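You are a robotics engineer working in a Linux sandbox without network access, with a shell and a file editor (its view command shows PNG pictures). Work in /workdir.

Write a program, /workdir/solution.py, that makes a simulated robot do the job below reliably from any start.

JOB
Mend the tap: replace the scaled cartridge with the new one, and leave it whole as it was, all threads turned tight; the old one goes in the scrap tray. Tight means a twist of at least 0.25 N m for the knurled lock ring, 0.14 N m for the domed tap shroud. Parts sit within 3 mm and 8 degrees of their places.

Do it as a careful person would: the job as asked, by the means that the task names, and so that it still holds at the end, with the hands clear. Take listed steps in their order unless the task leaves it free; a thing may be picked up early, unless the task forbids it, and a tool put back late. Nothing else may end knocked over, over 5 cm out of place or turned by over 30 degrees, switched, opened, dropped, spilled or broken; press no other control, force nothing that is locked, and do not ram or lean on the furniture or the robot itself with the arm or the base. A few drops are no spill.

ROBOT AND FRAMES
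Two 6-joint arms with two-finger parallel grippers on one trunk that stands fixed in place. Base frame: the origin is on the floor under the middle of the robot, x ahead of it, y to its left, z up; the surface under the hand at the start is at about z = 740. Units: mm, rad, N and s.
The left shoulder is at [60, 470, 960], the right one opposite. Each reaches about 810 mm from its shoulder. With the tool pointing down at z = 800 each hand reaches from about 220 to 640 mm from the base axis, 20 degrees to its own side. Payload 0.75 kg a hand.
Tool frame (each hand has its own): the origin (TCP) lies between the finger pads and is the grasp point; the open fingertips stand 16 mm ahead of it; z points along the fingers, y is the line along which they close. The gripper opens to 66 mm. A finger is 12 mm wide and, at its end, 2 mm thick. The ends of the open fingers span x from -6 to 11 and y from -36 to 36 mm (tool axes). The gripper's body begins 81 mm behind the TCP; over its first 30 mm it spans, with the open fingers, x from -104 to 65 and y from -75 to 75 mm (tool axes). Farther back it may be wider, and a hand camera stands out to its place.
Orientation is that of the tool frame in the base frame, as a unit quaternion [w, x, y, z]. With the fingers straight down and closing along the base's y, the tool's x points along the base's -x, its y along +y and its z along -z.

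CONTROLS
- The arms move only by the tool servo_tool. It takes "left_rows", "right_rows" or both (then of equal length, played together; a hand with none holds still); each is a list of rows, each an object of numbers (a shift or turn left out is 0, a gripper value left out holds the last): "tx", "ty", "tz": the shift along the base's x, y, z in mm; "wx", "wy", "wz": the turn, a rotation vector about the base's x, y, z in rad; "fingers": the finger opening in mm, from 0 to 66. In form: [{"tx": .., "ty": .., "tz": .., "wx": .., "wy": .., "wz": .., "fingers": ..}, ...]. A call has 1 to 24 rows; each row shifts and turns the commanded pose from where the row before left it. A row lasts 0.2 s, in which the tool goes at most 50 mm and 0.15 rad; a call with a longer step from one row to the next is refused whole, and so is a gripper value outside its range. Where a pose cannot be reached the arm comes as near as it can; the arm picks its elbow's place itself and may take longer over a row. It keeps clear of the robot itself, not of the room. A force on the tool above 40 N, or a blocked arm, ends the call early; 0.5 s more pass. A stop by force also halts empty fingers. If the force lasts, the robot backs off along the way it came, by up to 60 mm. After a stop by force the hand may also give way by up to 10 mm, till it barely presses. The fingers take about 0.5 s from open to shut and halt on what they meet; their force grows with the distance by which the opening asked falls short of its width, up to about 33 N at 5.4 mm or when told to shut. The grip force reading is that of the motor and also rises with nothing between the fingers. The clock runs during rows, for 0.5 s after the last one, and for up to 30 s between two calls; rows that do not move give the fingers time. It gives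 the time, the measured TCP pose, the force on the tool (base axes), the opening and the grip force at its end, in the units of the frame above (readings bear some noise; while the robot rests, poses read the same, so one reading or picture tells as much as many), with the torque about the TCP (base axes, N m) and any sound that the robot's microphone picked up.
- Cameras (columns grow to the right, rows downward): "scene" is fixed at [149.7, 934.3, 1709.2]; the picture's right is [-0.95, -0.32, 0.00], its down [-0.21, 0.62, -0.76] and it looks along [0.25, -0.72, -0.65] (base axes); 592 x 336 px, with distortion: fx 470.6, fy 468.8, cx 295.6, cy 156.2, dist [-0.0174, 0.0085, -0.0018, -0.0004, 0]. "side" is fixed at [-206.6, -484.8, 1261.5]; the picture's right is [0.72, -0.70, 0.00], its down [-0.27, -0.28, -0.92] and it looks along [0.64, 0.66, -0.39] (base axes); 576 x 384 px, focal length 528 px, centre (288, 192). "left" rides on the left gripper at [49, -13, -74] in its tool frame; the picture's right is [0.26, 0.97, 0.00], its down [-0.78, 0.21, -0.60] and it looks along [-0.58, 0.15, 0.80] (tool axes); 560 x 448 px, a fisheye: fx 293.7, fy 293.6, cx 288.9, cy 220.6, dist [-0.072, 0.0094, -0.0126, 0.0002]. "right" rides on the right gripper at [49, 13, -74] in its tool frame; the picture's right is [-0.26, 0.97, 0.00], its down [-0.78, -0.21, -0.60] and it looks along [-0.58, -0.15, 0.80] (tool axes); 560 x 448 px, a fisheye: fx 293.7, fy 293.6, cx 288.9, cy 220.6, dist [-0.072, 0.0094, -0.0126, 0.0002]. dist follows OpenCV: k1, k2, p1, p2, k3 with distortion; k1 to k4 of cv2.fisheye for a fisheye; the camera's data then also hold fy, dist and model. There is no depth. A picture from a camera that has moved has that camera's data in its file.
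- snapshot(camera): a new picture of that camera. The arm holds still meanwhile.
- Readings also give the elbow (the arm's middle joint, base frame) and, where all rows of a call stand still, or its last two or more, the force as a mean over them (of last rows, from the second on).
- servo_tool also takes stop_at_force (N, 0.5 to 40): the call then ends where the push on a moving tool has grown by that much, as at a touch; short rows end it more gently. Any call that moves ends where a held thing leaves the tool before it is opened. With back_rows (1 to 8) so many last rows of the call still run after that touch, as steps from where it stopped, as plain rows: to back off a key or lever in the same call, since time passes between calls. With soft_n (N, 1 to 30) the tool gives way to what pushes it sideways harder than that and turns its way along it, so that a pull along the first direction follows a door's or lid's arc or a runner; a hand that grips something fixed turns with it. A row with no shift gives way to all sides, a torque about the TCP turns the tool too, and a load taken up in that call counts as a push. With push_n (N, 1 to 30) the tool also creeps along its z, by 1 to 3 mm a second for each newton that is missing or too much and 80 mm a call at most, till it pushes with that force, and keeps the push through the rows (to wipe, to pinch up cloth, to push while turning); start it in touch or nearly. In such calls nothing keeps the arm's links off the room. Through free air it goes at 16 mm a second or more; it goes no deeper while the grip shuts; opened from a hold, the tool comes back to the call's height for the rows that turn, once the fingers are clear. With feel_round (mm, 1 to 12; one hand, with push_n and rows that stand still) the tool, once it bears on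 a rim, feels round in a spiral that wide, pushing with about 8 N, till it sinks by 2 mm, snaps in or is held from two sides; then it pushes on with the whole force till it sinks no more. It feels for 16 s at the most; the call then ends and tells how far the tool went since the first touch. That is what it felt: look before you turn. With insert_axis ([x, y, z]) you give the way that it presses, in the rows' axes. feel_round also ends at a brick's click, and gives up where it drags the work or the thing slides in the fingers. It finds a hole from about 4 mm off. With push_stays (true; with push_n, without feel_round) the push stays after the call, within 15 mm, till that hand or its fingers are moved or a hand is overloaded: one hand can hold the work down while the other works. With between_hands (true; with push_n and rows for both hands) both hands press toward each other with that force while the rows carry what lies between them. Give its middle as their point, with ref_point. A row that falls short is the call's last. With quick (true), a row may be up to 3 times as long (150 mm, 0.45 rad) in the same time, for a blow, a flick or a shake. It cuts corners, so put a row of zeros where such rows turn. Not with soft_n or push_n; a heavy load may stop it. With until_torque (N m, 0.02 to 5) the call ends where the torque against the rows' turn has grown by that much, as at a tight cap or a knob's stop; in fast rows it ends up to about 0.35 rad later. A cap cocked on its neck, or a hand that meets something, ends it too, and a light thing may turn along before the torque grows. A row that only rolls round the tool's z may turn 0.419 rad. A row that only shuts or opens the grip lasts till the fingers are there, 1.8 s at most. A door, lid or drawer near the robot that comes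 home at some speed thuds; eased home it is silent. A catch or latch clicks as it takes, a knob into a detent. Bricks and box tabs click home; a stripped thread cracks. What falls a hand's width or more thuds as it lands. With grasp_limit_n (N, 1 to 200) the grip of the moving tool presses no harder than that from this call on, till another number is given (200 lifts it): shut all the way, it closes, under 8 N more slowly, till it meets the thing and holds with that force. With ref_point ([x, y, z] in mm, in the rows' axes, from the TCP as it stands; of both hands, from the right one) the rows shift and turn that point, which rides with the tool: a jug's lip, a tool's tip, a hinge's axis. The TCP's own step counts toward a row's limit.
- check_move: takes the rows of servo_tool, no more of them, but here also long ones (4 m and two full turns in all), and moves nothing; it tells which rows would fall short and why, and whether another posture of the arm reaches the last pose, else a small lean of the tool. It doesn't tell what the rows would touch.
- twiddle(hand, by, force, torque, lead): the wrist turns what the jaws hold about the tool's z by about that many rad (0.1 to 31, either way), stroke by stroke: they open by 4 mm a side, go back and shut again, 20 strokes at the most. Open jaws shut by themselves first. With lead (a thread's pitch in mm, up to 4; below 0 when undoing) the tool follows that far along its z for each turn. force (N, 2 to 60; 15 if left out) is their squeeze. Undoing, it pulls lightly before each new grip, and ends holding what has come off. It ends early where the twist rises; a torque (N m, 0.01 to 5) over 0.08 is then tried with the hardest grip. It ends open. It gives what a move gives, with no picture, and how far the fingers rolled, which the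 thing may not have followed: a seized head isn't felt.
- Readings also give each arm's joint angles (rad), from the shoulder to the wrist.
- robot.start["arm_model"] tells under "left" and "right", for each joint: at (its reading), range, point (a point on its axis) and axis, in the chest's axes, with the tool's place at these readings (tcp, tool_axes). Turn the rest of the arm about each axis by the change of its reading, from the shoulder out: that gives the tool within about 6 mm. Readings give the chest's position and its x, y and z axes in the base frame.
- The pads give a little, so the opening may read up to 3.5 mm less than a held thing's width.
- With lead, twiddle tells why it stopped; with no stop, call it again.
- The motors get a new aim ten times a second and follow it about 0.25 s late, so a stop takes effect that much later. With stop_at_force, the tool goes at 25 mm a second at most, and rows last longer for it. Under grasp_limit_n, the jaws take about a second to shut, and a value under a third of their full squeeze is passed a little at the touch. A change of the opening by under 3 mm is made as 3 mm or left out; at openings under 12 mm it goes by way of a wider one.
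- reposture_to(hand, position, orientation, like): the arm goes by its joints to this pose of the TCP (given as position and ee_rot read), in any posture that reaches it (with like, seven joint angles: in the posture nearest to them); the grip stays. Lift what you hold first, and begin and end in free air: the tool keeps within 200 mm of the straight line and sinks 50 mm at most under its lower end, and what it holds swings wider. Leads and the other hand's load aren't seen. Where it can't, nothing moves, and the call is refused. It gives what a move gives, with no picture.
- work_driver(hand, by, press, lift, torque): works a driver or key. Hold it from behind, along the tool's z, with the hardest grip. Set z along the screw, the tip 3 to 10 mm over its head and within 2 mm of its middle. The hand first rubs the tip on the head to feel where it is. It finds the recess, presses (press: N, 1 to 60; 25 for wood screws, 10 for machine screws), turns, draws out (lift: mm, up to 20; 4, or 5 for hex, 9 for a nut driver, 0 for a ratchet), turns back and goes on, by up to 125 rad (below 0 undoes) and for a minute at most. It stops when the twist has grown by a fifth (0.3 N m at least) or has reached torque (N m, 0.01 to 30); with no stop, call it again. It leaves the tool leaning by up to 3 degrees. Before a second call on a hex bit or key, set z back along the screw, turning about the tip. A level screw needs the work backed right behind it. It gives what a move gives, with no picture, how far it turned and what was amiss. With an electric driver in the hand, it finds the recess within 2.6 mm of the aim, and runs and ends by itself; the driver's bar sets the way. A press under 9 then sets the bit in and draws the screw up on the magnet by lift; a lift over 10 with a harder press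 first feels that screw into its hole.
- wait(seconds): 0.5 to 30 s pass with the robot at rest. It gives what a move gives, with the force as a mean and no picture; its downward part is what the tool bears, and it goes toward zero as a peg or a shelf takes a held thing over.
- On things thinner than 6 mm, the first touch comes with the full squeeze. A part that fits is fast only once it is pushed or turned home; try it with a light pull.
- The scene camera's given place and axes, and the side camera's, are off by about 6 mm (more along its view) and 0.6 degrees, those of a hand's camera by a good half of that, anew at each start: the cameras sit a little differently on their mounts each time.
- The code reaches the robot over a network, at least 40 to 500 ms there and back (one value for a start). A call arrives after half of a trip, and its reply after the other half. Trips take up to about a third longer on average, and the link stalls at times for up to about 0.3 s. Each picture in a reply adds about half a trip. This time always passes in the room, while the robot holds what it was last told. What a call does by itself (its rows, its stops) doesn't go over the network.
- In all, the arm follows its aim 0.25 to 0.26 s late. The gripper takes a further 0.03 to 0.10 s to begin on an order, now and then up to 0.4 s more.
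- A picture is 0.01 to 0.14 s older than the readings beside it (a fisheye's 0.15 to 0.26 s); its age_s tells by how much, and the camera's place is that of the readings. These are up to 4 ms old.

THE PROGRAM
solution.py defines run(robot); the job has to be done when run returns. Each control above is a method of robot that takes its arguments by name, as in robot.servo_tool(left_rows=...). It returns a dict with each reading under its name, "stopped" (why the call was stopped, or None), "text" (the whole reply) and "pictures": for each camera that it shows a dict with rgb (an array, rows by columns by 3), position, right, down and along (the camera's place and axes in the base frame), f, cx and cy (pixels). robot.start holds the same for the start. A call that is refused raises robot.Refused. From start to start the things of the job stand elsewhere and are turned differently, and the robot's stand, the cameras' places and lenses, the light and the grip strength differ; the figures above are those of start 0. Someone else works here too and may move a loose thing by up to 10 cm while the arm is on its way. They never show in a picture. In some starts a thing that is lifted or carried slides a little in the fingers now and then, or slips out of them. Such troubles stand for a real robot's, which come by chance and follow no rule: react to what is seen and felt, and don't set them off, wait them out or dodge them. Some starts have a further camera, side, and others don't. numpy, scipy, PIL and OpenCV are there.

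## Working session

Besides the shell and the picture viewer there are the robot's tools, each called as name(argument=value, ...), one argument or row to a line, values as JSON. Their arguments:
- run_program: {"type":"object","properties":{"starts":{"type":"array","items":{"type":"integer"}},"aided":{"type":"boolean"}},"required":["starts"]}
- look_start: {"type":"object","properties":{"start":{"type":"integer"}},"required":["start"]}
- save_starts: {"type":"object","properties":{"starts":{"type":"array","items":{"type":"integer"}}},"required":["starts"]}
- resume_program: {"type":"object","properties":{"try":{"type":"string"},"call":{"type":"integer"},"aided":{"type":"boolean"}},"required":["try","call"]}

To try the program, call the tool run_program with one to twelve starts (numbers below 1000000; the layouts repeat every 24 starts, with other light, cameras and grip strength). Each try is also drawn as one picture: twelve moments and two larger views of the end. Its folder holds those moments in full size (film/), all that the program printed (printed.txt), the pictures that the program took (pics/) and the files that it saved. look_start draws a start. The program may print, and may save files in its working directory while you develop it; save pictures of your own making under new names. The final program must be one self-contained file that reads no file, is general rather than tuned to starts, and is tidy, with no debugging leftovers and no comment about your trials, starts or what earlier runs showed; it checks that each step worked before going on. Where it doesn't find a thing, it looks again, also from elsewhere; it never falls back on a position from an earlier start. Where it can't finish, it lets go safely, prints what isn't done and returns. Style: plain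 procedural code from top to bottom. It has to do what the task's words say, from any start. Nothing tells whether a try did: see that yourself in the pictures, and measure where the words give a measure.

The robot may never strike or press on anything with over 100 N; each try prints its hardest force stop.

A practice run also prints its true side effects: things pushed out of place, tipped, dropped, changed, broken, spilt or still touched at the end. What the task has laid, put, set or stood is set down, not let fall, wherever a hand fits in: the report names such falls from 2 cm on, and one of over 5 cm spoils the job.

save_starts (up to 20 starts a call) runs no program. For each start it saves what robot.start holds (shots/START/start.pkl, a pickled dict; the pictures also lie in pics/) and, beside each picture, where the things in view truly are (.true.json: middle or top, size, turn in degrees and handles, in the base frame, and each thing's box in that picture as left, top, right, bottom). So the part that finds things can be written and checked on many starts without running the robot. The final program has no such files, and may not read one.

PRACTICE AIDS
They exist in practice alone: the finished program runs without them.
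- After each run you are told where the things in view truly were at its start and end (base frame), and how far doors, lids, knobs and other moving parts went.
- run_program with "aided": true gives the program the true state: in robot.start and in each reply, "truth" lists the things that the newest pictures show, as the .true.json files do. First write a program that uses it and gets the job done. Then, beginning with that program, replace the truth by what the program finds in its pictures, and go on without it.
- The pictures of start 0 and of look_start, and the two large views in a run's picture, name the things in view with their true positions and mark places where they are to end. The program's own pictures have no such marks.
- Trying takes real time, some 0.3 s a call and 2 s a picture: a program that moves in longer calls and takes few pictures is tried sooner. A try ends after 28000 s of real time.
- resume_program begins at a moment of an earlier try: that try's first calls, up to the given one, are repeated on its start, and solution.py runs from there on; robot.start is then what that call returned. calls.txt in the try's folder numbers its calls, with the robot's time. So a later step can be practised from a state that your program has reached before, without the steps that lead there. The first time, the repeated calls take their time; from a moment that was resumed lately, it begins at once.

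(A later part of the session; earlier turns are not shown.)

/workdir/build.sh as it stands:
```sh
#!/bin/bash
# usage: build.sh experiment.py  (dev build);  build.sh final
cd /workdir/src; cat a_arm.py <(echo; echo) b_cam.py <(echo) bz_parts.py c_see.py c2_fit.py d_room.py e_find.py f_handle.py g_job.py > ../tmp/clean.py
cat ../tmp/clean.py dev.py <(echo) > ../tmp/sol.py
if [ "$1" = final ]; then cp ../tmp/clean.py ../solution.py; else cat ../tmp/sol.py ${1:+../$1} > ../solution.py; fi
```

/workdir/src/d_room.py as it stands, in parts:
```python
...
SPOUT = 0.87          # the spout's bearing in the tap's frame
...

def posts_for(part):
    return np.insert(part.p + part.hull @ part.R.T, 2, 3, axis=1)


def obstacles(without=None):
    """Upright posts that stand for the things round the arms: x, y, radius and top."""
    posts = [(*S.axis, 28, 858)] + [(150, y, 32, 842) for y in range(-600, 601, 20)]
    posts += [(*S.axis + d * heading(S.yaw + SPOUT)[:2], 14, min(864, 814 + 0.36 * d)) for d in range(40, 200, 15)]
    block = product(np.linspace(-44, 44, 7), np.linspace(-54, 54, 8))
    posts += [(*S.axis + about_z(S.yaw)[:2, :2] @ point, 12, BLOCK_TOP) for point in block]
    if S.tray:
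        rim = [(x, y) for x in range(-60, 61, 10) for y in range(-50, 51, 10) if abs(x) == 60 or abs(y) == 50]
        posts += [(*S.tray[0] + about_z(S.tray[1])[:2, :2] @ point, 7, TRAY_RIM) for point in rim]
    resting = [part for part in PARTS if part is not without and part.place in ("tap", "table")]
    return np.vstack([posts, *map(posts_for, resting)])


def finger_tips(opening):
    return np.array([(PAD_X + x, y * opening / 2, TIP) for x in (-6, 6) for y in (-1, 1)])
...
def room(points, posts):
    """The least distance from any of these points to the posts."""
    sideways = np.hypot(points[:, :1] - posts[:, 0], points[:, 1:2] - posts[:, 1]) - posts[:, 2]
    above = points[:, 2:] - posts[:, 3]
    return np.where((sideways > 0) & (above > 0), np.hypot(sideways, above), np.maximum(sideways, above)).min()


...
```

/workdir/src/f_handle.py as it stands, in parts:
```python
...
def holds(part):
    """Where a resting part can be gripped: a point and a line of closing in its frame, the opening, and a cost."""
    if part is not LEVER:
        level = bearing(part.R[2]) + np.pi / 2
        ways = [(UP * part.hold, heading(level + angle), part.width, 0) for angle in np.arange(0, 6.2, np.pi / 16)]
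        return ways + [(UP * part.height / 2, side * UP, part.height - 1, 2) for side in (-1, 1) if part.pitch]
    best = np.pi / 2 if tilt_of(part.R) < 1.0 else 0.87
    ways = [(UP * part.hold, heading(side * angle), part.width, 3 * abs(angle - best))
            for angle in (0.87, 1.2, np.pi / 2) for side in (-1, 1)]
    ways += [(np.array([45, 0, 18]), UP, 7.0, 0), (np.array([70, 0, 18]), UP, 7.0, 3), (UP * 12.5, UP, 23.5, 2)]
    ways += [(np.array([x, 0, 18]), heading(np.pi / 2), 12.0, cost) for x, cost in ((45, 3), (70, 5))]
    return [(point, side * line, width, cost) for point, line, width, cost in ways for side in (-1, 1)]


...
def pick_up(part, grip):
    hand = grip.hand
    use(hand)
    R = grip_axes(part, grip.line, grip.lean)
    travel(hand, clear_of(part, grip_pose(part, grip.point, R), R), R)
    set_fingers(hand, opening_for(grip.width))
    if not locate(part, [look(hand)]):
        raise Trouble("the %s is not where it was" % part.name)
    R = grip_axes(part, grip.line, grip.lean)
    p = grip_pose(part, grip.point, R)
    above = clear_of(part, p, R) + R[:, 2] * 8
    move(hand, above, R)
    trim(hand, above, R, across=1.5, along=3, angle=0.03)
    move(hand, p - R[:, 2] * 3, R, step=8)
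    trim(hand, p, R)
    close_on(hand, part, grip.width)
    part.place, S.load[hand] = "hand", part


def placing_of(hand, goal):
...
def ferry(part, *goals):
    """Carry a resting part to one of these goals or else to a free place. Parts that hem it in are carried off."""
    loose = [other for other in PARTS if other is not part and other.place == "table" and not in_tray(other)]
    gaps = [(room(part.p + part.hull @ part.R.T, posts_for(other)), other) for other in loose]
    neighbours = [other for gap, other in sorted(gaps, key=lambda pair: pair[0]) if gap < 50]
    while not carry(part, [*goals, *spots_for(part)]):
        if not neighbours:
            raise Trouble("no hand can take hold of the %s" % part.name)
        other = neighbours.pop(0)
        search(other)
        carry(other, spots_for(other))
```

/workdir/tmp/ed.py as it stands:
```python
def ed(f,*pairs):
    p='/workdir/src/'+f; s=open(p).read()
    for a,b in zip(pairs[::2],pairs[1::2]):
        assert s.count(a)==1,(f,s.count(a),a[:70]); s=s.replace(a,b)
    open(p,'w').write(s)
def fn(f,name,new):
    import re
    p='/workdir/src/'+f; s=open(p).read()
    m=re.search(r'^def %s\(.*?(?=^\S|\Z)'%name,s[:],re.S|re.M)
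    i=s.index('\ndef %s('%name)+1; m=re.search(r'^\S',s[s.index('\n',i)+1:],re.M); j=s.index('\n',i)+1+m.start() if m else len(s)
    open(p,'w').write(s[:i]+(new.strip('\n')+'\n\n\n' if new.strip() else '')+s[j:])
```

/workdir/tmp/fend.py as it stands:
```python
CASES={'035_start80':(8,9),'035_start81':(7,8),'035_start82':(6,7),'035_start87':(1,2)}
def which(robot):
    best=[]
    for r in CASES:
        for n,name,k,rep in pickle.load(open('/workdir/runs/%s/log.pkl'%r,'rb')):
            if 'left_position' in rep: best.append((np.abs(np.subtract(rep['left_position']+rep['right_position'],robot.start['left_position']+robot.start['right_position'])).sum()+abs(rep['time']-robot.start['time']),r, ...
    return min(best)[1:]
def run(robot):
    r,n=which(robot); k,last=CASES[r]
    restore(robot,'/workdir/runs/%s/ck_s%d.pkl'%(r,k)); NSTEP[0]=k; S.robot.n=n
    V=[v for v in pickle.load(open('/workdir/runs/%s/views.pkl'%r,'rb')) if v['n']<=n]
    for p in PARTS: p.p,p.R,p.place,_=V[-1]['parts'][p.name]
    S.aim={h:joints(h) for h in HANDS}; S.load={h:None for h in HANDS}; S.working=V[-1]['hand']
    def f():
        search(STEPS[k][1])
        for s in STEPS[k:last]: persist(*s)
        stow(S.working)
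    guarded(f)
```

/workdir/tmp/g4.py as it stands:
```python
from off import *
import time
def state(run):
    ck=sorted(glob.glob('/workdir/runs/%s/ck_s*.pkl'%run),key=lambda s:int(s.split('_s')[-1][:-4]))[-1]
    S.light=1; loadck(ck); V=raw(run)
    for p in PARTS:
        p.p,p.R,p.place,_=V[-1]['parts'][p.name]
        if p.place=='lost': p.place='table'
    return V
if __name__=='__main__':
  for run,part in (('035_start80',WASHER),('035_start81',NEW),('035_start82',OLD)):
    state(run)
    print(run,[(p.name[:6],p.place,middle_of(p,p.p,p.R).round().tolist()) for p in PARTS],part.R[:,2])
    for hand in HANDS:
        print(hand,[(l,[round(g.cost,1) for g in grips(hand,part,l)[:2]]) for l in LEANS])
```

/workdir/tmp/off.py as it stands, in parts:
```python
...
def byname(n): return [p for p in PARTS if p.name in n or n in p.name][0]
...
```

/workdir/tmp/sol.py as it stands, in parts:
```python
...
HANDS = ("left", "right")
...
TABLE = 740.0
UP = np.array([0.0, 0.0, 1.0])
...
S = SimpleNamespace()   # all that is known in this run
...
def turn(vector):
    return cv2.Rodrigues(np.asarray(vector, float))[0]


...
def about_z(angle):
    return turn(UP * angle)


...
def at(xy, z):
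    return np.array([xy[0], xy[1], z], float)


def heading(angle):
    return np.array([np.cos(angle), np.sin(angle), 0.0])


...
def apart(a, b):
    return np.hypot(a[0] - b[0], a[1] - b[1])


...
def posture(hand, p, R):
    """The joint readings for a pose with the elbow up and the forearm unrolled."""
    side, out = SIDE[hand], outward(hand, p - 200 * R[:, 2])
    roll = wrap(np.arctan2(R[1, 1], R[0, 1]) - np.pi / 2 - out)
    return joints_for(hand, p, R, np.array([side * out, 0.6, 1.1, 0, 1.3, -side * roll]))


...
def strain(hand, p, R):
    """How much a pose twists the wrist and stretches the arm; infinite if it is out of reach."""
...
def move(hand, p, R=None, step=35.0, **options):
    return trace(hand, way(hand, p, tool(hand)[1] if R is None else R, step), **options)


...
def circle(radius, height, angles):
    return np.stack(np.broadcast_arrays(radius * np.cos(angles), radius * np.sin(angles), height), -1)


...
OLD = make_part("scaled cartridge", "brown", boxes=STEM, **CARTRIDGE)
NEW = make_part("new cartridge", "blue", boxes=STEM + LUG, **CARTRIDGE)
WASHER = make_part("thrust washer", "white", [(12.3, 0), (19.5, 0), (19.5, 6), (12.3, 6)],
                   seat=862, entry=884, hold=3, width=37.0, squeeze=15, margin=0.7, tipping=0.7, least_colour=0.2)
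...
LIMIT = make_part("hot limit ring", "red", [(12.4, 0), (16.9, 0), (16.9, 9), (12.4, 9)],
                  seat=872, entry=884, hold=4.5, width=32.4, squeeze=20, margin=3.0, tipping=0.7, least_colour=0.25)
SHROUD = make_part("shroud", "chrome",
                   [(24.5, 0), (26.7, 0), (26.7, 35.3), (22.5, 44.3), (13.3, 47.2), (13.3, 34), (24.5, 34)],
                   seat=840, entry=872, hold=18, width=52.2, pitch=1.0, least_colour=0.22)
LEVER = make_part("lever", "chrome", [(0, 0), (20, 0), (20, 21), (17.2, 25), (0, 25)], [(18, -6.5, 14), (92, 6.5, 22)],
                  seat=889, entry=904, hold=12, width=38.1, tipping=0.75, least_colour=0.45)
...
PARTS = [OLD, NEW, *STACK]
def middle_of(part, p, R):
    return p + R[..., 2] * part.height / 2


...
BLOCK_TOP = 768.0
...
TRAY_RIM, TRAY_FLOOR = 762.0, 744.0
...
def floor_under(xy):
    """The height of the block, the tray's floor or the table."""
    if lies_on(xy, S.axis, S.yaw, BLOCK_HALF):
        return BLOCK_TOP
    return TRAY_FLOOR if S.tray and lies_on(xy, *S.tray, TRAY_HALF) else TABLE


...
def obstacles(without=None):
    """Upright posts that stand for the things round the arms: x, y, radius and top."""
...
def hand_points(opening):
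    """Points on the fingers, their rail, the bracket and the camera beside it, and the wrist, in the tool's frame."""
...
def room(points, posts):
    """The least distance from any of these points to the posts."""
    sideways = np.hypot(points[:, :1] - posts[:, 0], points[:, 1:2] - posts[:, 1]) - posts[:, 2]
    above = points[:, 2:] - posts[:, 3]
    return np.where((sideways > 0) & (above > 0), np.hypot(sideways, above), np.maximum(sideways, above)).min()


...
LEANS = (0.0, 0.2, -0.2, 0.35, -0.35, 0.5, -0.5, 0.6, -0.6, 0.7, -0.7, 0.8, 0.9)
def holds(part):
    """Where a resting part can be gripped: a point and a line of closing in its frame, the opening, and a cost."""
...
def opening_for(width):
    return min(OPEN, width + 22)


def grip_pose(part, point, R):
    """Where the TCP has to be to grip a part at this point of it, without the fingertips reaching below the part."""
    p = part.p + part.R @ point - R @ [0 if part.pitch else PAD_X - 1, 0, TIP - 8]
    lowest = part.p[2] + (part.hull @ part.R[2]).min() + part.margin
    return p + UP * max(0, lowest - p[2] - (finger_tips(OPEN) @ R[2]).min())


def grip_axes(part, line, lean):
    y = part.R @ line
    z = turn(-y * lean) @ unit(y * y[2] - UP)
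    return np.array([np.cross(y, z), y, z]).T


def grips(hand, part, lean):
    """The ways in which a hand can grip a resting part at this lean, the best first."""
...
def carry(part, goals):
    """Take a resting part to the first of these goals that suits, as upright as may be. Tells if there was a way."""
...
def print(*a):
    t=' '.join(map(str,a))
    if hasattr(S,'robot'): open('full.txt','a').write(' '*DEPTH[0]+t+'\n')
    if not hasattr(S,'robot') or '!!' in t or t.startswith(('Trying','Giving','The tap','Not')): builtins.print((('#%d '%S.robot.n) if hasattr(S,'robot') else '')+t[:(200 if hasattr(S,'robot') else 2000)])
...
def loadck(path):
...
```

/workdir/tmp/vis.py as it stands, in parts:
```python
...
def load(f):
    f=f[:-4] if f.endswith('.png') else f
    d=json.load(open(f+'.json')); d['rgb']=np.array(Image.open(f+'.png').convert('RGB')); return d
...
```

```bash
cd /workdir && sed -i "s/        for s in STEPS\[k:last\]: persist(\*s)/        for s in STEPS[k:last] if k>1 else [(fetch,SHROUD)]: persist(*s)\n        free_hand(S.working)/" tmp/fend.py && ./build.sh tmp/fend.py && tail -8 tmp/fend.py
```

```text
    for p in PARTS: p.p,p.R,p.place,_=V[-1]['parts'][p.name]
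    S.aim={h:joints(h) for h in HANDS}; S.load={h:None for h in HANDS}; S.working=V[-1]['hand']
    def f():
        search(STEPS[k][1])
        for s in STEPS[k:last] if k>1 else [(fetch,SHROUD)]: persist(*s)
        free_hand(S.working)
        stow(S.working)
    guarded(f)
```

resume_program(
  try="035_start87",
  call=151,
  aided=true,
)

```text
start 87: the program ran to its end; ended at 494 s after 119 calls; force stops 0; side effects: none; picture: runs/038_start87/film.png
truly, at the start (base frame, mm): new cartridge middle [512.0, 13.0, 779.0], turned 159.0 degrees; domed tap shroud middle [470.0, 135.0, 864.0], turned -90.0 degrees; tap lever middle [434.0, 135.0, 902.0], turned -90.0 degrees; scrap tray top [475.0, -140.0, 744.0], turned -90.0 degrees; scrap tray middle [475.0, -140.0, 751.0], turned -90.0 degrees
truly, at the end (base frame, mm): new cartridge middle [512.0, 13.0, 779.0], turned 159.0 degrees; hot limit ring middle [470.0, 135.0, 876.0], turned -90.0 degrees; knurled lock ring middle [470.0, 135.0, 858.0], turned -90.0 degrees; domed tap shroud middle [204.0, 464.0, 766.0], turned -115.0 degrees; tap lever middle [418.0, 558.0, 752.0], turned -76.0 degrees; scaled cartridge middle [468.0, 135.0, 865.0], turned -90.0 degrees; scrap tray top [475.0, -140.0, 744.0], turned -90.0 degrees; scrap tray middle [475.0, -140.0, 751.0], turned -90.0 degrees
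#183 Trying again: no hand can take hold of the shroud.
#198 Trying again: no hand can take hold of the shroud.
#213 Trying again: no hand can take hold of the shroud.
#227 Trying again: no hand can take hold of the shroud.
#241 Trying again: no hand can take hold of the shroud.
#255 Trying again: no hand can take hold of the shroud.
#270 Trying again: no hand can take hold of the shroud.
#270 !! TROUBLE no hand can take hold of the shroud
```

resume_program(
  try="035_start81",
  call=568,
  aided=true,
)

```text
start 81: the program ran to its end; ended at 1422 s after 204 calls; force stops 0; side effects: none; picture: runs/039_start81/film.png
truly, at the start (base frame, mm): new cartridge middle [396.0, -23.0, 779.0], turned 143.0 degrees; domed tap shroud middle [470.0, 135.0, 864.0], turned -90.0 degrees; tap lever middle [434.0, 135.0, 902.0], turned -90.0 degrees; scrap tray top [475.0, -140.0, 744.0], turned -90.0 degrees; scrap tray middle [475.0, -140.0, 751.0], turned -90.0 degrees
truly, at the end (base frame, mm): new cartridge middle [468.0, 135.0, 865.0], turned -90.0 degrees; thrust washer middle [383.0, 150.0, 743.0], turned -125.0 degrees; hot limit ring middle [475.0, 348.0, 744.0], turned -60.0 degrees; knurled lock ring middle [296.0, 192.0, 764.0], turned -49.0 degrees; domed tap shroud middle [329.0, 380.0, 764.0], turned 178.0 degrees; tap lever middle [402.0, 247.0, 752.0], turned -77.0 degrees; scaled cartridge middle [480.0, -137.0, 783.0], turned -179.0 degrees; scrap tray top [475.0, -140.0, 744.0], turned -90.0 degrees; scrap tray middle [475.0, -140.0, 751.0], turned -90.0 degrees
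```

resume_program(
  try="035_start80",
  call=584,
  aided=true,
)

```text
start 80: the program ran to its end; ended at 1206 s after 129 calls; force stops 1, the hardest at 44 N; side effects: none; picture: runs/040_start80/film.png
truly, at the start (base frame, mm): new cartridge middle [367.0, 128.0, 779.0], turned -164.0 degrees; domed tap shroud middle [470.0, 135.0, 864.0], turned -90.0 degrees; tap lever middle [434.0, 135.0, 902.0], turned -90.0 degrees; scrap tray top [426.0, -50.0, 744.0], turned -122.0 degrees; scrap tray middle [426.0, -50.0, 751.0], turned -122.0 degrees; tap leaflet middle [676.0, -66.0, 873.0], turned -99.0 degrees
truly, at the end (base frame, mm): new cartridge middle [469.0, 135.0, 865.0], turned -93.0 degrees; thrust washer middle [470.0, 135.0, 865.0], turned 63.0 degrees; hot limit ring middle [358.0, 220.0, 744.0], turned -134.0 degrees; knurled lock ring middle [550.0, 398.0, 754.0], turned 174.0 degrees; domed tap shroud middle [388.0, 306.0, 764.0], turned 155.0 degrees; tap lever middle [410.0, 421.0, 752.0], turned -83.0 degrees; scaled cartridge middle [423.0, -50.0, 783.0], turned -156.0 degrees; scrap tray top [426.0, -50.0, 744.0], turned -122.0 degrees; scrap tray middle [426.0, -50.0, 751.0], turned -122.0 degrees
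#596 Trying again: no hand can take hold of the thrust washer.
#611 Trying again: no hand can take hold of the thrust washer.
```

```bash
cd /workdir && cut -c1-200 runs/039_start81/full.txt; echo ======; cut -c1-200 runs/040_start80/full.txt; echo =====; head -12 runs/038_start87/full.txt | cut -c1-200
```

```text
search(new cartridge) #567
 found_near(new cartridge, [403. 305. 757.]) #567
  fit found_near new cartridge v2 OK e 0.50 c 0.82 mid [403.3 305.4 757.2] tilt 90.7 moved [-0.  -0.   0.1] 
CK s7 577
put_on(new cartridge) #577
 take_off(new cartridge) #577
 ferry(new cartridge) #577
  carry(new cartridge, [[290. 200. 740.] [350.   0. 740.]]) #577
  search(shroud) #577
   found_near(shroud, [372. 339. 764.]) #577
    fit found_near shroud v5 OK e 0.66 c 0.57 mid [361.8 341.5 763.7] tilt 0.2 moved [-10.1   2.6   0.1] 
  carry(shroud, [[330. 390. 740.] [350.   0. 740.]]) #587
   pick_up(shroud, left lean 0.00 cost 0.9) #587
    fit locate shroud v6 OK e 0.63 c 0.45 mid [361.8 341.7 763.6] tilt 0.0 moved [-0.   0.2  0. ] 
   set_down(left, [330. 390. 740.]) #601
    fit see_load shroud v7 OK e 0.51 c 0.26 mid [327.6 394.  784.2] tilt 1.1 moved [-0.2  0.9 -0. ] 
    fit locate shroud v8 OK e 0.68 c 0.46 mid [330.3 389.7 763.6] tilt 0.0 moved [0.1 0.1 0. ] 
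  carry(new cartridge, [[290. 200. 740.] [350.   0. 740.]]) #614
  search(lock ring) #614
   found_near(lock ring, [422. 344. 754.]) #614
    fit found_near lock ring v11 OK e 0.55 c 0.96 mid [421.7 343.9 754.4] tilt 178.8 moved [-0.1  0.3  0.1] 
  carry(lock ring, [[290. 200. 740.] [350.   0. 740.]]) #625
   pick_up(lock ring, left lean 0.80 cost 3.0) #625
    fit locate lock ring v12 OK e 0.56 c 0.95 mid [421.6 344.  753.9] tilt 179.8 moved [-0.1  0.1 -0.5] 
   set_down(left, [290. 200. 740.]) #636
    fit see_load lock ring v13 OK e 0.63 c 0.88 mid [290.5 203.4 785.5] tilt 84.5 moved [ 0.5  3.3 -2.6] | true d [ 0.3 -2.8  2.5] tilt 90
    search(lock ring) #649
     found_near(lock ring, [291. 200. 765.]) #649
      fit found_near lock ring v16 OK e 0.64 c 0.99 mid [301.8 200.6 764.2] tilt 90.4 moved [11.3  1.  -0.4] | true d [-0.1  0.2 -0.2] tilt 90
  carry(new cartridge, [[420. 450. 740.] [350.   0. 740.]]) #660
   pick_up(new cartridge, left lean -0.70 cost 4.2) #660
    fit locate new cartridge v17 OK e 0.52 c 0.84 mid [403.2 305.3 756.8] tilt 89.1 moved [-0.1 -0.1 -0.3] | true d [ 0.2 -1.1  0.2] tilt 90
   set_down(left, [420. 450. 740.]) #673
    fit see_load new cartridge v18 OK e 0.45 c 0.48 mid [418.1 451.2 803. ] tilt 2.1 moved [-0.2  1.9 -0. ] | true d [ 0.9 -0.1 -0. ] tilt 2 dyaw -87
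    fit locate new cartridge v19 OK e 0.50 c 0.84 mid [421.9 449.9 779. ] tilt 0.0 moved [1.6 0.4 0. ] | true d [ 0.2 -0.7 -0. ] tilt 0 dyaw -87
 found_near(new cartridge, [422. 450. 740.], 9) #686
  fit found_near new cartridge v22 OK e 0.46 c 0.88 mid [422.3 449.6 778.8] tilt 0.2 moved [ 0.4 -0.3 -0.2] | true d [-0.3 -0.4  0.2] tilt 0 dyaw -1
 pick_up(new cartridge, left lean 0.00 cost 0.3) #697
  fit locate new cartridge v23 OK e 0.50 c 0.90 mid [422.5 449.6 779. ] tilt 0.0 moved [ 0.1  0.  -0. ] | true d [-0.4 -0.5  0. ] tilt 0 dyaw -1
 fit see_load new cartridge v24 OK e 0.42 c 0.43 mid [478.1 148.8 908.9] tilt 0.1 moved [ 0.7  0.4 -0.1] | true d [ 0.4  0.1 -0.9] tilt 0 dyaw 0
 fit see_load new cartridge v25 OK e 0.44 c 0.43 mid [476.4 147.7 898.4] tilt 0.2 moved [-0.3  0.1 -0.2] | true d [ 0.1  0.1 -0.4] tilt 0 dyaw -0
 sink(new cartridge, [479. 148. 881.], R) #729
  -> True z-seat 0.2
 press_home(new cartridge) #740
 fit found_on_tap new cartridge v28 OK e 0.41 c 0.80 mid [476.5 148.  864.5] tilt 0.3 moved [-0.5  0.1 -0.5] | true d [ 0.  -0.1  0.5] tilt 0 dyaw 0
free_hand(left) #765
cpu 56 calls 771 views 29 mem 236
======
search(thrust washer) #583
 found_near(thrust washer, [494. 219. 743.]) #583
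  fit found_near thrust washer v2 OK e 0.82 c 0.91 mid [493.8 218.5 743.3] tilt 1.3 moved [ 0.  -0.1  0.3] | true d [-0.2 -0.  -0.3] tilt 180
CK s8 596
put_on(thrust washer) #596
 take_off(thrust washer) #596
 ferry(thrust washer) #596
  carry(thrust washer, [[290. 140. 740.] [320.  20. 740.]]) #596
Trying again: no hand can take hold of the thrust washer.
free_hand(left) #596
search(thrust washer) #600
 found_near(thrust washer, [494. 218. 743.]) #600
  fit found_near thrust washer v5 OK e 0.84 c 0.93 mid [493.8 218.5 743.5] tilt 1.0 moved [-0.  -0.   0.5] | true d [-0.2 -0.  -0.5] tilt 180
put_on(thrust washer) #611
 take_off(thrust washer) #611
 ferry(thrust washer) #611
  carry(thrust washer, [[290. 140. 740.] [320.  20. 740.]]) #611
Trying again: no hand can take hold of the thrust washer.
free_hand(left) #611
search(thrust washer) #615
 found_near(thrust washer, [494. 218. 743.]) #615
  fit found_near thrust washer v8 OK e 0.83 c 0.92 mid [493.8 218.4 743.6] tilt 0.8 moved [ 0.1 -0.   0.6] | true d [-0.2  0.  -0.6] tilt 180
put_on(thrust washer) #626
 take_off(thrust washer) #626
 ferry(thrust washer) #626
  carry(thrust washer, [[290. 140. 740.] [320.  20. 740.]]) #626
   pick_up(thrust washer, left lean 0.50 cost 2.8) #626
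    fit locate thrust washer v9 OK e 0.64 c 0.62 mid [493.7 218.7 743. ] tilt 0.0 moved [-0.2  0.2  0. ] | true d [-0.1 -0.2 -0. ] tilt 180
   set_down(left, [290. 140. 740.]) #641
    fit see_load thrust washer v10 OK e 0.59 c 0.59 mid [286.5 141.8 766.8] tilt 2.2 moved [-1.  -0.9 -0.4] | true d [-0.1 -0.4  0.2] tilt 177
    fit locate thrust washer v11 OK e 0.65 c 0.65 mid [291.9 137.9 743. ] tilt 0.0 moved [ 0.7 -0.1 -0. ] | true d [-0.5  0.5  0. ] tilt 180
 pick_up(thrust washer, left lean 0.00 cost 0.0) #654
  fit locate thrust washer v12 OK e 0.75 c 0.85 mid [291.7 138.  743. ] tilt 0.0 moved [-0.2  0.1 -0. ] | true d [-0.3  0.4  0. ] tilt 180
 fit see_load thrust washer v13 OK e 0.49 c 0.46 mid [460.2 126.4 915.9] tilt 1.0 moved [-0.4  0.  -0.6] | true d [ 0.  -0.5  0.1] tilt 180
 fit see_load thrust washer v14 OK e 0.49 c 0.45 mid [461.4 126.3 892.6] tilt 0.7 moved [ 0.2 -0.1  0.1] | true d [-0.1 -0.4  0.4] tilt 179
 sink(thrust washer, [464. 126. 880.], R) #687
  -> True z-seat -1.2
 fit found_on_tap thrust washer v17 OK e 0.41 c 0.43 mid [461.6 126.5 864.5] tilt 0.1 moved [ 0.4 -0.4 -0.5] | true d [-0.4  0.4  0.5] tilt 179
free_hand(left) #706
cpu 18 calls 712 views 18 mem 223
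=====
search(shroud) #151
 found_near(shroud, [214 464]) #173
  fit found_near shroud v8 OK e 0.46 c 0.49 mid [202.5 460.5 766.1] tilt 90.5 moved [-238.2  284.2 -189. ] | true d [-0.3  0.  -0.1] tilt 90
CK s1 183
ferry(shroud) #183
 carry(shroud, [[380. 300. 740.] [350.   0. 740.]]) #183
Trying again: no hand can take hold of the shroud.
free_hand(left) #183
search(shroud) #187
 found_near(shroud, [202. 461. 766.]) #187
  fit found_near shroud v11 OK e 0.47 c 0.50 mid [202.5 460.5 766.2] tilt 90.4 moved [-0.  -0.   0.1] | true d [-0.3  0.  -0.2] tilt 90
ferry(shroud) #198
```

```bash
cd /workdir/tmp && grep -n "~#" ../runs/035_start80/full.txt | cut -c1-150; cat > g7.py <<'EOF'
from g4 import *
V=state('038_start87')
print(SHROUD.p,SHROUD.R[:,2],middle_of(SHROUD,SHROUD.p,SHROUD.R))
part=SHROUD; posts=obstacles(part)
for l in LEANS:
    for point,line,width,cost in holds(part)[-2:]:
        R=grip_axes(part,line,l); p=grip_pose(part,point,R); pts=hand_points(opening_for(width)); placed=p+pts@R.T
        k=np.argmin([room(q[None],posts) for q in placed])
        print(l,line,'strain %.1f room %.1f'%(strain('left',p,R),room(placed,posts)),pts[k],placed[k],posture('left',p,R))
EOF
python3 g7.py
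```

```text
7:     ~#60 heard: pop
10:     ~#65 heard: thud
30:     ~#174 heard: thud
79:     ~#446 stopped in row 17 (left hand): the force on the tool passed its limit at 44 N (the readings are from after the stop); the commanded pose
[213.18 481.6  766.5 ] [-0.45 -0.89 -0.01] [202.48 460.57 766.29]
0.0 [-0. -0. -1.] strain inf room -24.3 [ 21.  -61.2 -44. ] [155.81 415.13 817.73] [ 0.08 -0.01  2.86 -0.08  0.28 -0.32]
0.0 [0. 0. 1.] strain inf room -18.5 [-15.   61.2 -44. ] [161.15 412.4  817.73] [ 0.08 -0.01  2.86 -0.08  0.28  2.82]
0.2 [-0. -0. -1.] strain inf room -29.0 [ 21.  -61.2 -44. ] [146.99 419.66 812.52] [-0.07 -0.06  2.99  1.21  0.09 -1.75]
0.2 [0. 0. 1.] strain inf room -10.1 [-17.4   66.24 -56.  ] [168.31 402.96 831.87] [ 0.17  0.09  2.73 -0.18  0.5   3.  ]
-0.2 [-0. -0. -1.] strain 0.1 room -13.8 [ 21.  -61.2 -44. ] [165.37 410.23 820.87] [ 0.17  0.09  2.73 -0.18  0.5  -0.14]
-0.2 [0. 0. 1.] strain inf room -28.3 [-15.   61.2 -44. ] [152.23 416.99 813.72] [-0.07 -0.06  2.99  1.21  0.09  1.39]
0.35 [-0. -0. -1.] strain inf room -27.5 [ 18.6  -56.16 -32.  ] [149.1  424.4  796.98] [-0.27 -0.    3.07  2.25  0.29 -2.98]
0.35 [0. 0. 1.] strain inf room -4.8 [-17.4   66.24 -56.  ] [177.17 398.46 831.77] [ 0.21  0.18  2.63 -0.2   0.66  3.06]
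-0.35 [-0. -0. -1.] strain 0.0 room -8.3 [ 21.  -61.2 -44. ] [172.82 406.43 821.78] [ 0.21  0.18  2.63 -0.2   0.66 -0.08]
-0.35 [0. 0. 1.] strain inf room -28.1 [-15.   61.2 -44. ] [146.11 420.14 809.44] [-0.27 -0.    3.07  2.25  0.29  0.16]
0.5 [-0. -0. -1.] strain inf room -24.5 [ 40.  25. -60.] [153.31 513.22 807.01] [-0.57  0.19  3.13  2.3   0.59 -3.4 ]
0.5 [0. 0. 1.] strain inf room -0.4 [-3. 36. 16.] [180.42 431.46 760.38] [ 0.24  0.28  2.53 -0.2   0.81  3.09]
-0.5 [-0. -0. -1.] strain 0.0 room -5.6 [  9. -36.  16.] [175.71 433.82 763.26] [ 0.24  0.28  2.53 -0.2   0.81 -0.05]
-0.5 [0. 0. 1.] strain inf room -28.0 [-12.6   56.16 -32.  ] [149.95 423.99 794.84] [-0.57  0.19  3.13  2.3   0.59 -0.25]
0.6 [-0. -0. -1.] strain inf room -27.0 [ 40.  25. -60.] [150.03 514.96 800.05] [-0.85  0.38  3.14  2.22  0.77 -3.66]
0.6 [0. 0. 1.] strain inf room -0.9 [-3. 36. 16.] [179.95 431.69 761.05] [ 0.25  0.35  2.47 -0.2   0.91  3.1 ]
-0.6 [-0. -0. -1.] strain 0.0 room -5.8 [  9. -36.  16.] [175.52 433.91 764.44] [ 0.25  0.35  2.47 -0.2   0.91 -0.04]
-0.6 [0. 0. 1.] strain inf room -26.7 [-35. -25. -75.] [146.1  516.8  815.25] [-0.85  0.38  3.14  2.22  0.77 -0.52]
0.7 [-0. -0. -1.] strain inf room -28.3 [ 35.  50. -75.] [153.47 541.18 807.67] [-1.15  0.57  3.12  2.07  0.83 -3.91]
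0.7 [0. 0. 1.] strain inf room -1.4 [-3. 36. 16.] [179.54 431.89 761.78] [ 0.27  0.42  2.4  -0.2   1.    3.11]
-0.7 [-0. -0. -1.] strain 0.0 room -5.9 [  9. -36.  16.] [175.43 433.94 765.64] [ 0.27  0.42  2.4  -0.2   1.   -0.03]
-0.7 [0. 0. 1.] strain inf room -28.3 [-35. -50. -75.] [153.47 541.18 807.67] [-1.15  0.57  3.12  2.07  0.83 -0.76]
0.8 [-0. -0. -1.] strain inf room -29.3 [-15.  -61.2 -44. ] [150.61 417.82 812.72] [-1.41  0.71  3.09  1.89  0.81 -4.05]
0.8 [0. 0. 1.] strain inf room -1.7 [-3. 36. 16.] [179.2  432.06 762.54] [ 0.28  0.49  2.34 -0.2   1.09  3.12]
0.9 [-0. -0. -1.] strain inf room -28.6 [-15.  -61.2 -44. ] [146.56 419.91 809.81] [-1.62  0.81  3.04  1.7   0.75 -4.09]
0.9 [0. 0. 1.] strain inf room -2.0 [-3. 36. 16.] [178.92 432.19 763.34] [ 0.29  0.56  2.28 -0.2   1.18  3.13]
```

```bash
cd /workdir/tmp && cat > t15.py <<'EOF'
# map of where a resting part can be carried off from (fixed obstacles only)
from off import *
import off
S.light=1; loadck('/workdir/runs/035_start80/ck_s7.pkl'); S.working='left'
for p in PARTS: p.place='lost'
off.pick_up=lambda part,grip:None; off.set_down=lambda hand,goal:None
def rest(part,xy,R): part.R=R; part.p=at(xy,floor_under(xy))-at(R[:2,2]*part.height/2,(part.hull@R[2]).min())
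rng=np.random.default_rng(0)
PART=byname(sys.argv[1]); N=int(sys.argv[2])
if PART is not NEW and PART is not OLD: NEW.place='tap'; NEW.p=at(S.axis,NEW.seat); NEW.R=np.eye(3)
S.tray=(np.array([475.,-140]),np.pi/2)
if PART is LEVER: ways=[np.eye(3), turn([np.pi, 0, 0]),turn([0, 0.147, 0]) @ turn([np.pi / 2, 0, 0])]
elif PART in (OLD,NEW): ways=[turn([0,np.pi/2,0])]
elif PART in (WASHER,LIMIT): ways=[np.eye(3)]
else: ways=[np.eye(3), turn([np.pi, 0, 0]),turn([0,np.pi/2,0])]
goal=[np.array([380,300,740.]),np.array([350,0,740.])]
out=[];t=time.time()
posts=obstacles(PART); low=np.array([p for p in posts if not(p[2]==14 and apart(p,S.axis)>50)])
while len(out)<N:
    xy=S.axis+rng.uniform([-130,-130],[130,200]); k=rng.integers(len(ways)); yaw=rng.uniform(0,6.28)
    rest(PART,xy,about_z(yaw)@ways[k])
    if room(PART.p+PART.hull@PART.R.T,low)<-2.5: continue
    ok=any(grips(h,PART,l) for l in LEANS for h in HANDS) and carry(PART,goal)
    out.append((*(xy-S.axis),k,yaw,ok))
out=np.array(out); np.save('map_%s.npy'%PART.name[:3],out); print(PART.name,1-out[:,4].mean(),time.time()-t)
EOF
(for p in washer limit shroud; do timeout 550 python3 t15.py $p 150; done) & (for p in lock "new c" lever; do timeout 550 python3 t15.py "$p" 110; done); wait
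```

```text
lock ring 0.21818181818181814 177.78811359405518
thrust washer 0.29333333333333333 202.99826860427856
new cartridge 0.30000000000000004 79.20878100395203
lever 0.18181818181818177 134.17309975624084
hot limit ring 0.2533333333333333 209.63485074043274
Still running in the background as job /tmp/bash_jobs.1000/e0795bf7463b (pid 20554).
```

```bash
cd /workdir/tmp && sleep 45; cat /tmp/bash_jobs.1000/e0795bf7463b/stdout; ls map_*; cat > g9.py <<'EOF'
from off import *
S.light=1; loadck('/workdir/runs/035_start80/ck_s7.pkl')
for p in PARTS: p.place='lost'
ims=[]
for f in sorted(glob.glob('map_*.npy')):
    a=np.load(f); im=np.full((400,400,3),255,np.uint8)
    P=lambda x,y:(int(220-y),int(200-x))
    for x,y,r,z in obstacles(): cv2.circle(im,P(x-S.axis[0],y-S.axis[1]),int(r),(200,200,200) if z<800 else (140,140,140),-1)
    for x,y,k,yaw,ok in a:
        c=(0,160,0) if ok else (255,0,0); cv2.circle(im,P(x,y),3,c,-1)
        if not ok: cv2.putText(im,str(int(k)),P(x,y-4),0,0.4,c)
    cv2.putText(im,f,(5,15),0,0.5,(0,0,0)); ims.append(im)
while len(ims)<6: ims.append(ims[0]*0)
Image.fromarray(np.vstack([np.hstack(ims[:3]),np.hstack(ims[3:6])])).save('g1.png')
EOF
python3 g9.py
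```

```text
lock ring 0.21818181818181814 177.78811359405518
thrust washer 0.29333333333333333 202.99826860427856
new cartridge 0.30000000000000004 79.20878100395203
lever 0.18181818181818177 134.17309975624084
hot limit ring 0.2533333333333333 209.63485074043274
shroud 0.17333333333333334 239.38762879371643
map_hot.npy
map_lev.npy
map_loc.npy
map_new.npy
map_shr.npy
map_thr.npy
```

View /workdir/tmp/g1.png

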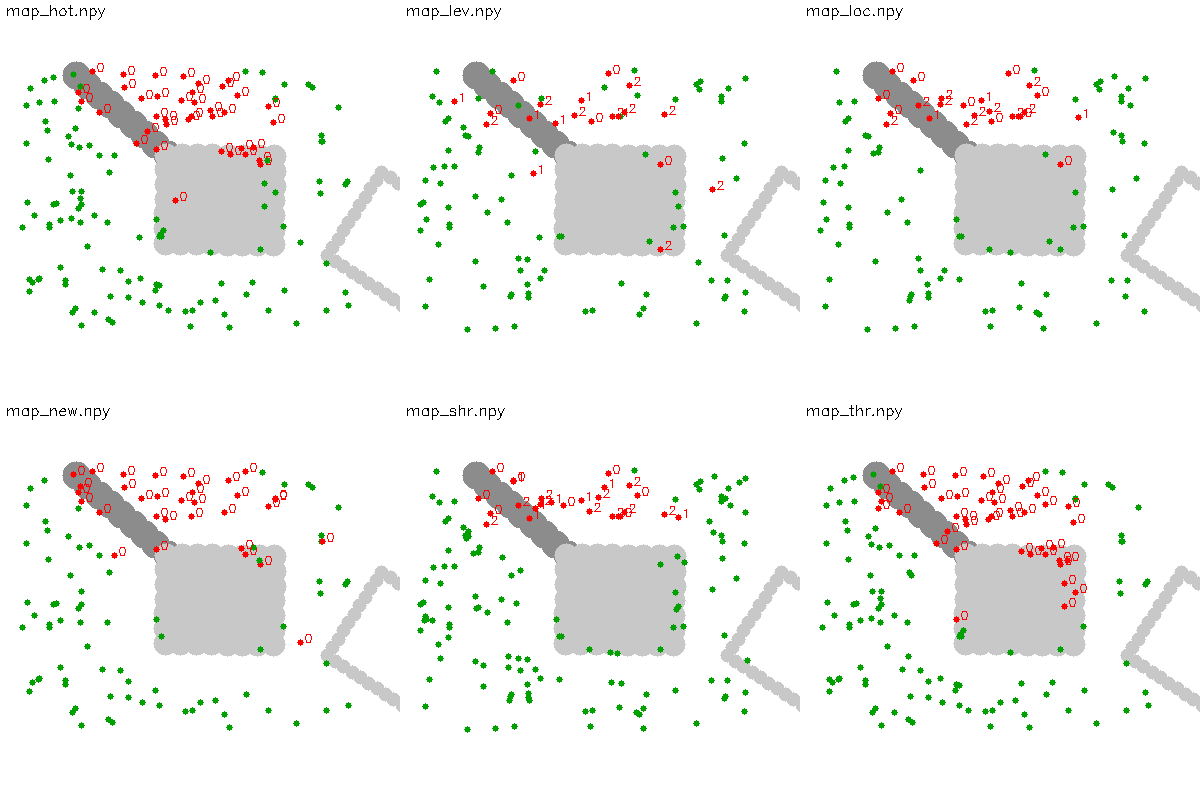

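```bash
cd /workdir/tmp && python3 - <<'EOF'
from ed import *
fn('d_room.py','posts_for','''
def posts_for(part):
    return np.array([(x, y, 3, z, TABLE) for x, y, z in part.p + part.hull @ part.R.T])
''')
fn('d_room.py','obstacles','''
def obstacles(without=None):
    """Upright posts that stand for the things round the arms: x, y, radius, top and bottom."""
    posts = [(*S.axis, 28, 858)]
    posts += [(*S.axis + d * heading(S.yaw + SPOUT)[:2], 14, min(864, 814 + 0.36 * d)) for d in range(40, 200, 15)]
    block = product(np.linspace(-44, 44, 7), np.linspace(-54, 54, 8))
    posts += [(*S.axis + about_z(S.yaw)[:2, :2] @ point, 12, BLOCK_TOP) for point in block]
    if S.tray:
        rim = [(x, y) for x in range(-60, 61, 10) for y in range(-50, 51, 10) if abs(x) == 60 or abs(y) == 50]
        posts += [(*S.tray[0] + about_z(S.tray[1])[:2, :2] @ point, 7, TRAY_RIM) for point in rim]
    trunk = [(150, y, 32, 842, 778) for y in range(-600, 601, 20)]
    resting = [part for part in PARTS if part is not without and part.place in ("tap", "table")]
    return np.vstack([[(*post, 0) for post in posts], trunk, *map(posts_for, resting)])
''')
ed('d_room.py','(x, y, 3, z, TABLE)','(x, y, 3, z, 0)','''    above = points[:, 2:] - posts[:, 3]
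    return np.where((sideways > 0) & (above > 0), np.hypot(sideways, above), np.maximum(sideways, above)).min()''','''    beyond = np.maximum(points[:, 2:] - posts[:, 3], posts[:, 4] - points[:, 2:])
    return np.where((sideways > 0) & (beyond > 0), np.hypot(sideways, beyond), np.maximum(sideways, beyond)).min()''')
ed('f_handle.py','''    part.place, S.load[hand] = "hand", part
''','''    part.place, S.load[hand] = "hand", part
    move(hand, p - R[:, 2] * 25, R, step=12)
''')
EOF
cd .. && ./build.sh tmp/fend.py && cd tmp && python3 g7.py | grep "strain 0"
```

```text
-0.2 [-0. -0. -1.] strain 0.1 room -13.8 [ 21.  -61.2 -44. ] [165.37 410.23 820.87] [ 0.17  0.09  2.73 -0.18  0.5  -0.14]
-0.35 [-0. -0. -1.] strain 0.0 room -8.3 [ 21.  -61.2 -44. ] [172.82 406.43 821.78] [ 0.21  0.18  2.63 -0.2   0.66 -0.08]
-0.5 [-0. -0. -1.] strain 0.0 room -4.4 [ 13.8  -46.08  -8.  ] [177.55 421.35 786.53] [ 0.24  0.28  2.53 -0.2   0.81 -0.05]
-0.6 [-0. -0. -1.] strain 0.0 room -2.6 [ 13.8  -46.08  -8.  ] [179.41 420.4  786.87] [ 0.25  0.35  2.47 -0.2   0.91 -0.04]
-0.7 [-0. -0. -1.] strain 0.0 room -0.7 [ 13.8  -46.08  -8.  ] [181.28 419.44 787.  ] [ 0.27  0.42  2.4  -0.2   1.   -0.03]
```

```bash
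cd /workdir/tmp && python3 - <<'EOF'
from ed import *
ed('f_handle.py','''        return ways + [(UP * part.height / 2, side * UP, part.height - 1, 2) for side in (-1, 1) if part.pitch]
''','''        ends = [UP * part.height / 2 + heading(level) * shift for shift in (-12, 12) if part.pitch]
        return ways + [(point, side * UP, part.height - 1, 2) for point in ends for side in (-1, 1)]
''')
EOF
cd .. && ./build.sh tmp/fend.py && cd tmp && sed -i 's/holds(part)\[-2:\]/holds(part)[-4:]/' g7.py && python3 g7.py | grep "strain 0"
```

```text
-0.2 [-0. -0. -1.] strain 0.0 room -8.2 [ 23.4  -66.24 -56.  ] [173.76 400.18 833.06] [ 0.18  0.11  2.69 -0.17  0.52 -0.13]
-0.2 [-0. -0. -1.] strain 0.1 room -25.0 [ 18.6  -56.16 -32.  ] [156.98 420.27 808.68] [ 0.14  0.06  2.77 -0.2   0.49 -0.14]
-0.35 [-0. -0. -1.] strain 0.0 room 1.1 [ 23.4  -66.24 -56.  ] [182.84 395.56 833.83] [ 0.22  0.2   2.59 -0.19  0.68 -0.08]
-0.35 [-0. -0. -1.] strain 0.1 room -18.9 [ 18.6  -56.16 -32.  ] [162.8  417.3  809.73] [ 0.19  0.16  2.67 -0.21  0.64 -0.08]
-0.5 [-0. -0. -1.] strain 0.0 room 6.2 [ 11.4  -41.04   4.  ] [187.33 422.14 774.89] [ 0.25  0.3   2.49 -0.19  0.84 -0.05]
-0.5 [-0. -0. -1.] strain 0.0 room -14.2 [ 16.2  -51.12 -20.  ] [167.77 420.55 798.16] [ 0.23  0.26  2.58 -0.22  0.79 -0.05]
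-0.6 [-0. -0. -1.] strain 0.0 room 6.6 [ 11.4  -41.04   4.  ] [188.16 421.71 775.66] [ 0.26  0.36  2.43 -0.19  0.93 -0.04]
-0.6 [-0. -0. -1.] strain 0.0 room -11.3 [ 16.2  -51.12 -20.  ] [170.65 419.08 798.08] [ 0.24  0.33  2.51 -0.22  0.88 -0.04]
-0.7 [-0. -0. -1.] strain 0.0 room 7.3 [ 11.4  -41.04   4.  ] [189.05 421.25 776.32] [ 0.28  0.43  2.36 -0.19  1.03 -0.03]
-0.7 [-0. -0. -1.] strain 0.0 room -9.0 [ 13.8  -46.08  -8.  ] [170.59 424.88 787.  ] [ 0.26  0.4   2.45 -0.21  0.97 -0.02]
```

resume_program(
  try="035_start87",
  call=151,
  aided=true,
)

```text
start 87: the program ran to its end; ended at 567 s after 167 calls; force stops 2, the hardest at 53 N; side effects: none; picture: runs/041_start87/film.png
truly, at the start (base frame, mm): new cartridge middle [512.0, 13.0, 779.0], turned 159.0 degrees; domed tap shroud middle [470.0, 135.0, 864.0], turned -90.0 degrees; tap lever middle [434.0, 135.0, 902.0], turned -90.0 degrees; scrap tray top [475.0, -140.0, 744.0], turned -90.0 degrees; scrap tray middle [475.0, -140.0, 751.0], turned -90.0 degrees
truly, at the end (base frame, mm): new cartridge middle [512.0, 13.0, 779.0], turned 159.0 degrees; hot limit ring middle [470.0, 135.0, 876.0], turned -90.0 degrees; knurled lock ring middle [470.0, 135.0, 858.0], turned -90.0 degrees; domed tap shroud middle [387.0, 304.0, 764.0], turned 137.0 degrees; tap lever middle [418.0, 558.0, 752.0], turned -76.0 degrees; scaled cartridge middle [468.0, 135.0, 865.0], turned -90.0 degrees; scrap tray top [475.0, -140.0, 744.0], turned -90.0 degrees; scrap tray middle [475.0, -140.0, 751.0], turned -90.0 degrees
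#199 Trying again: the part slipped out of the fingers.
#275 Trying again: the left arm was stopped on its way.
```

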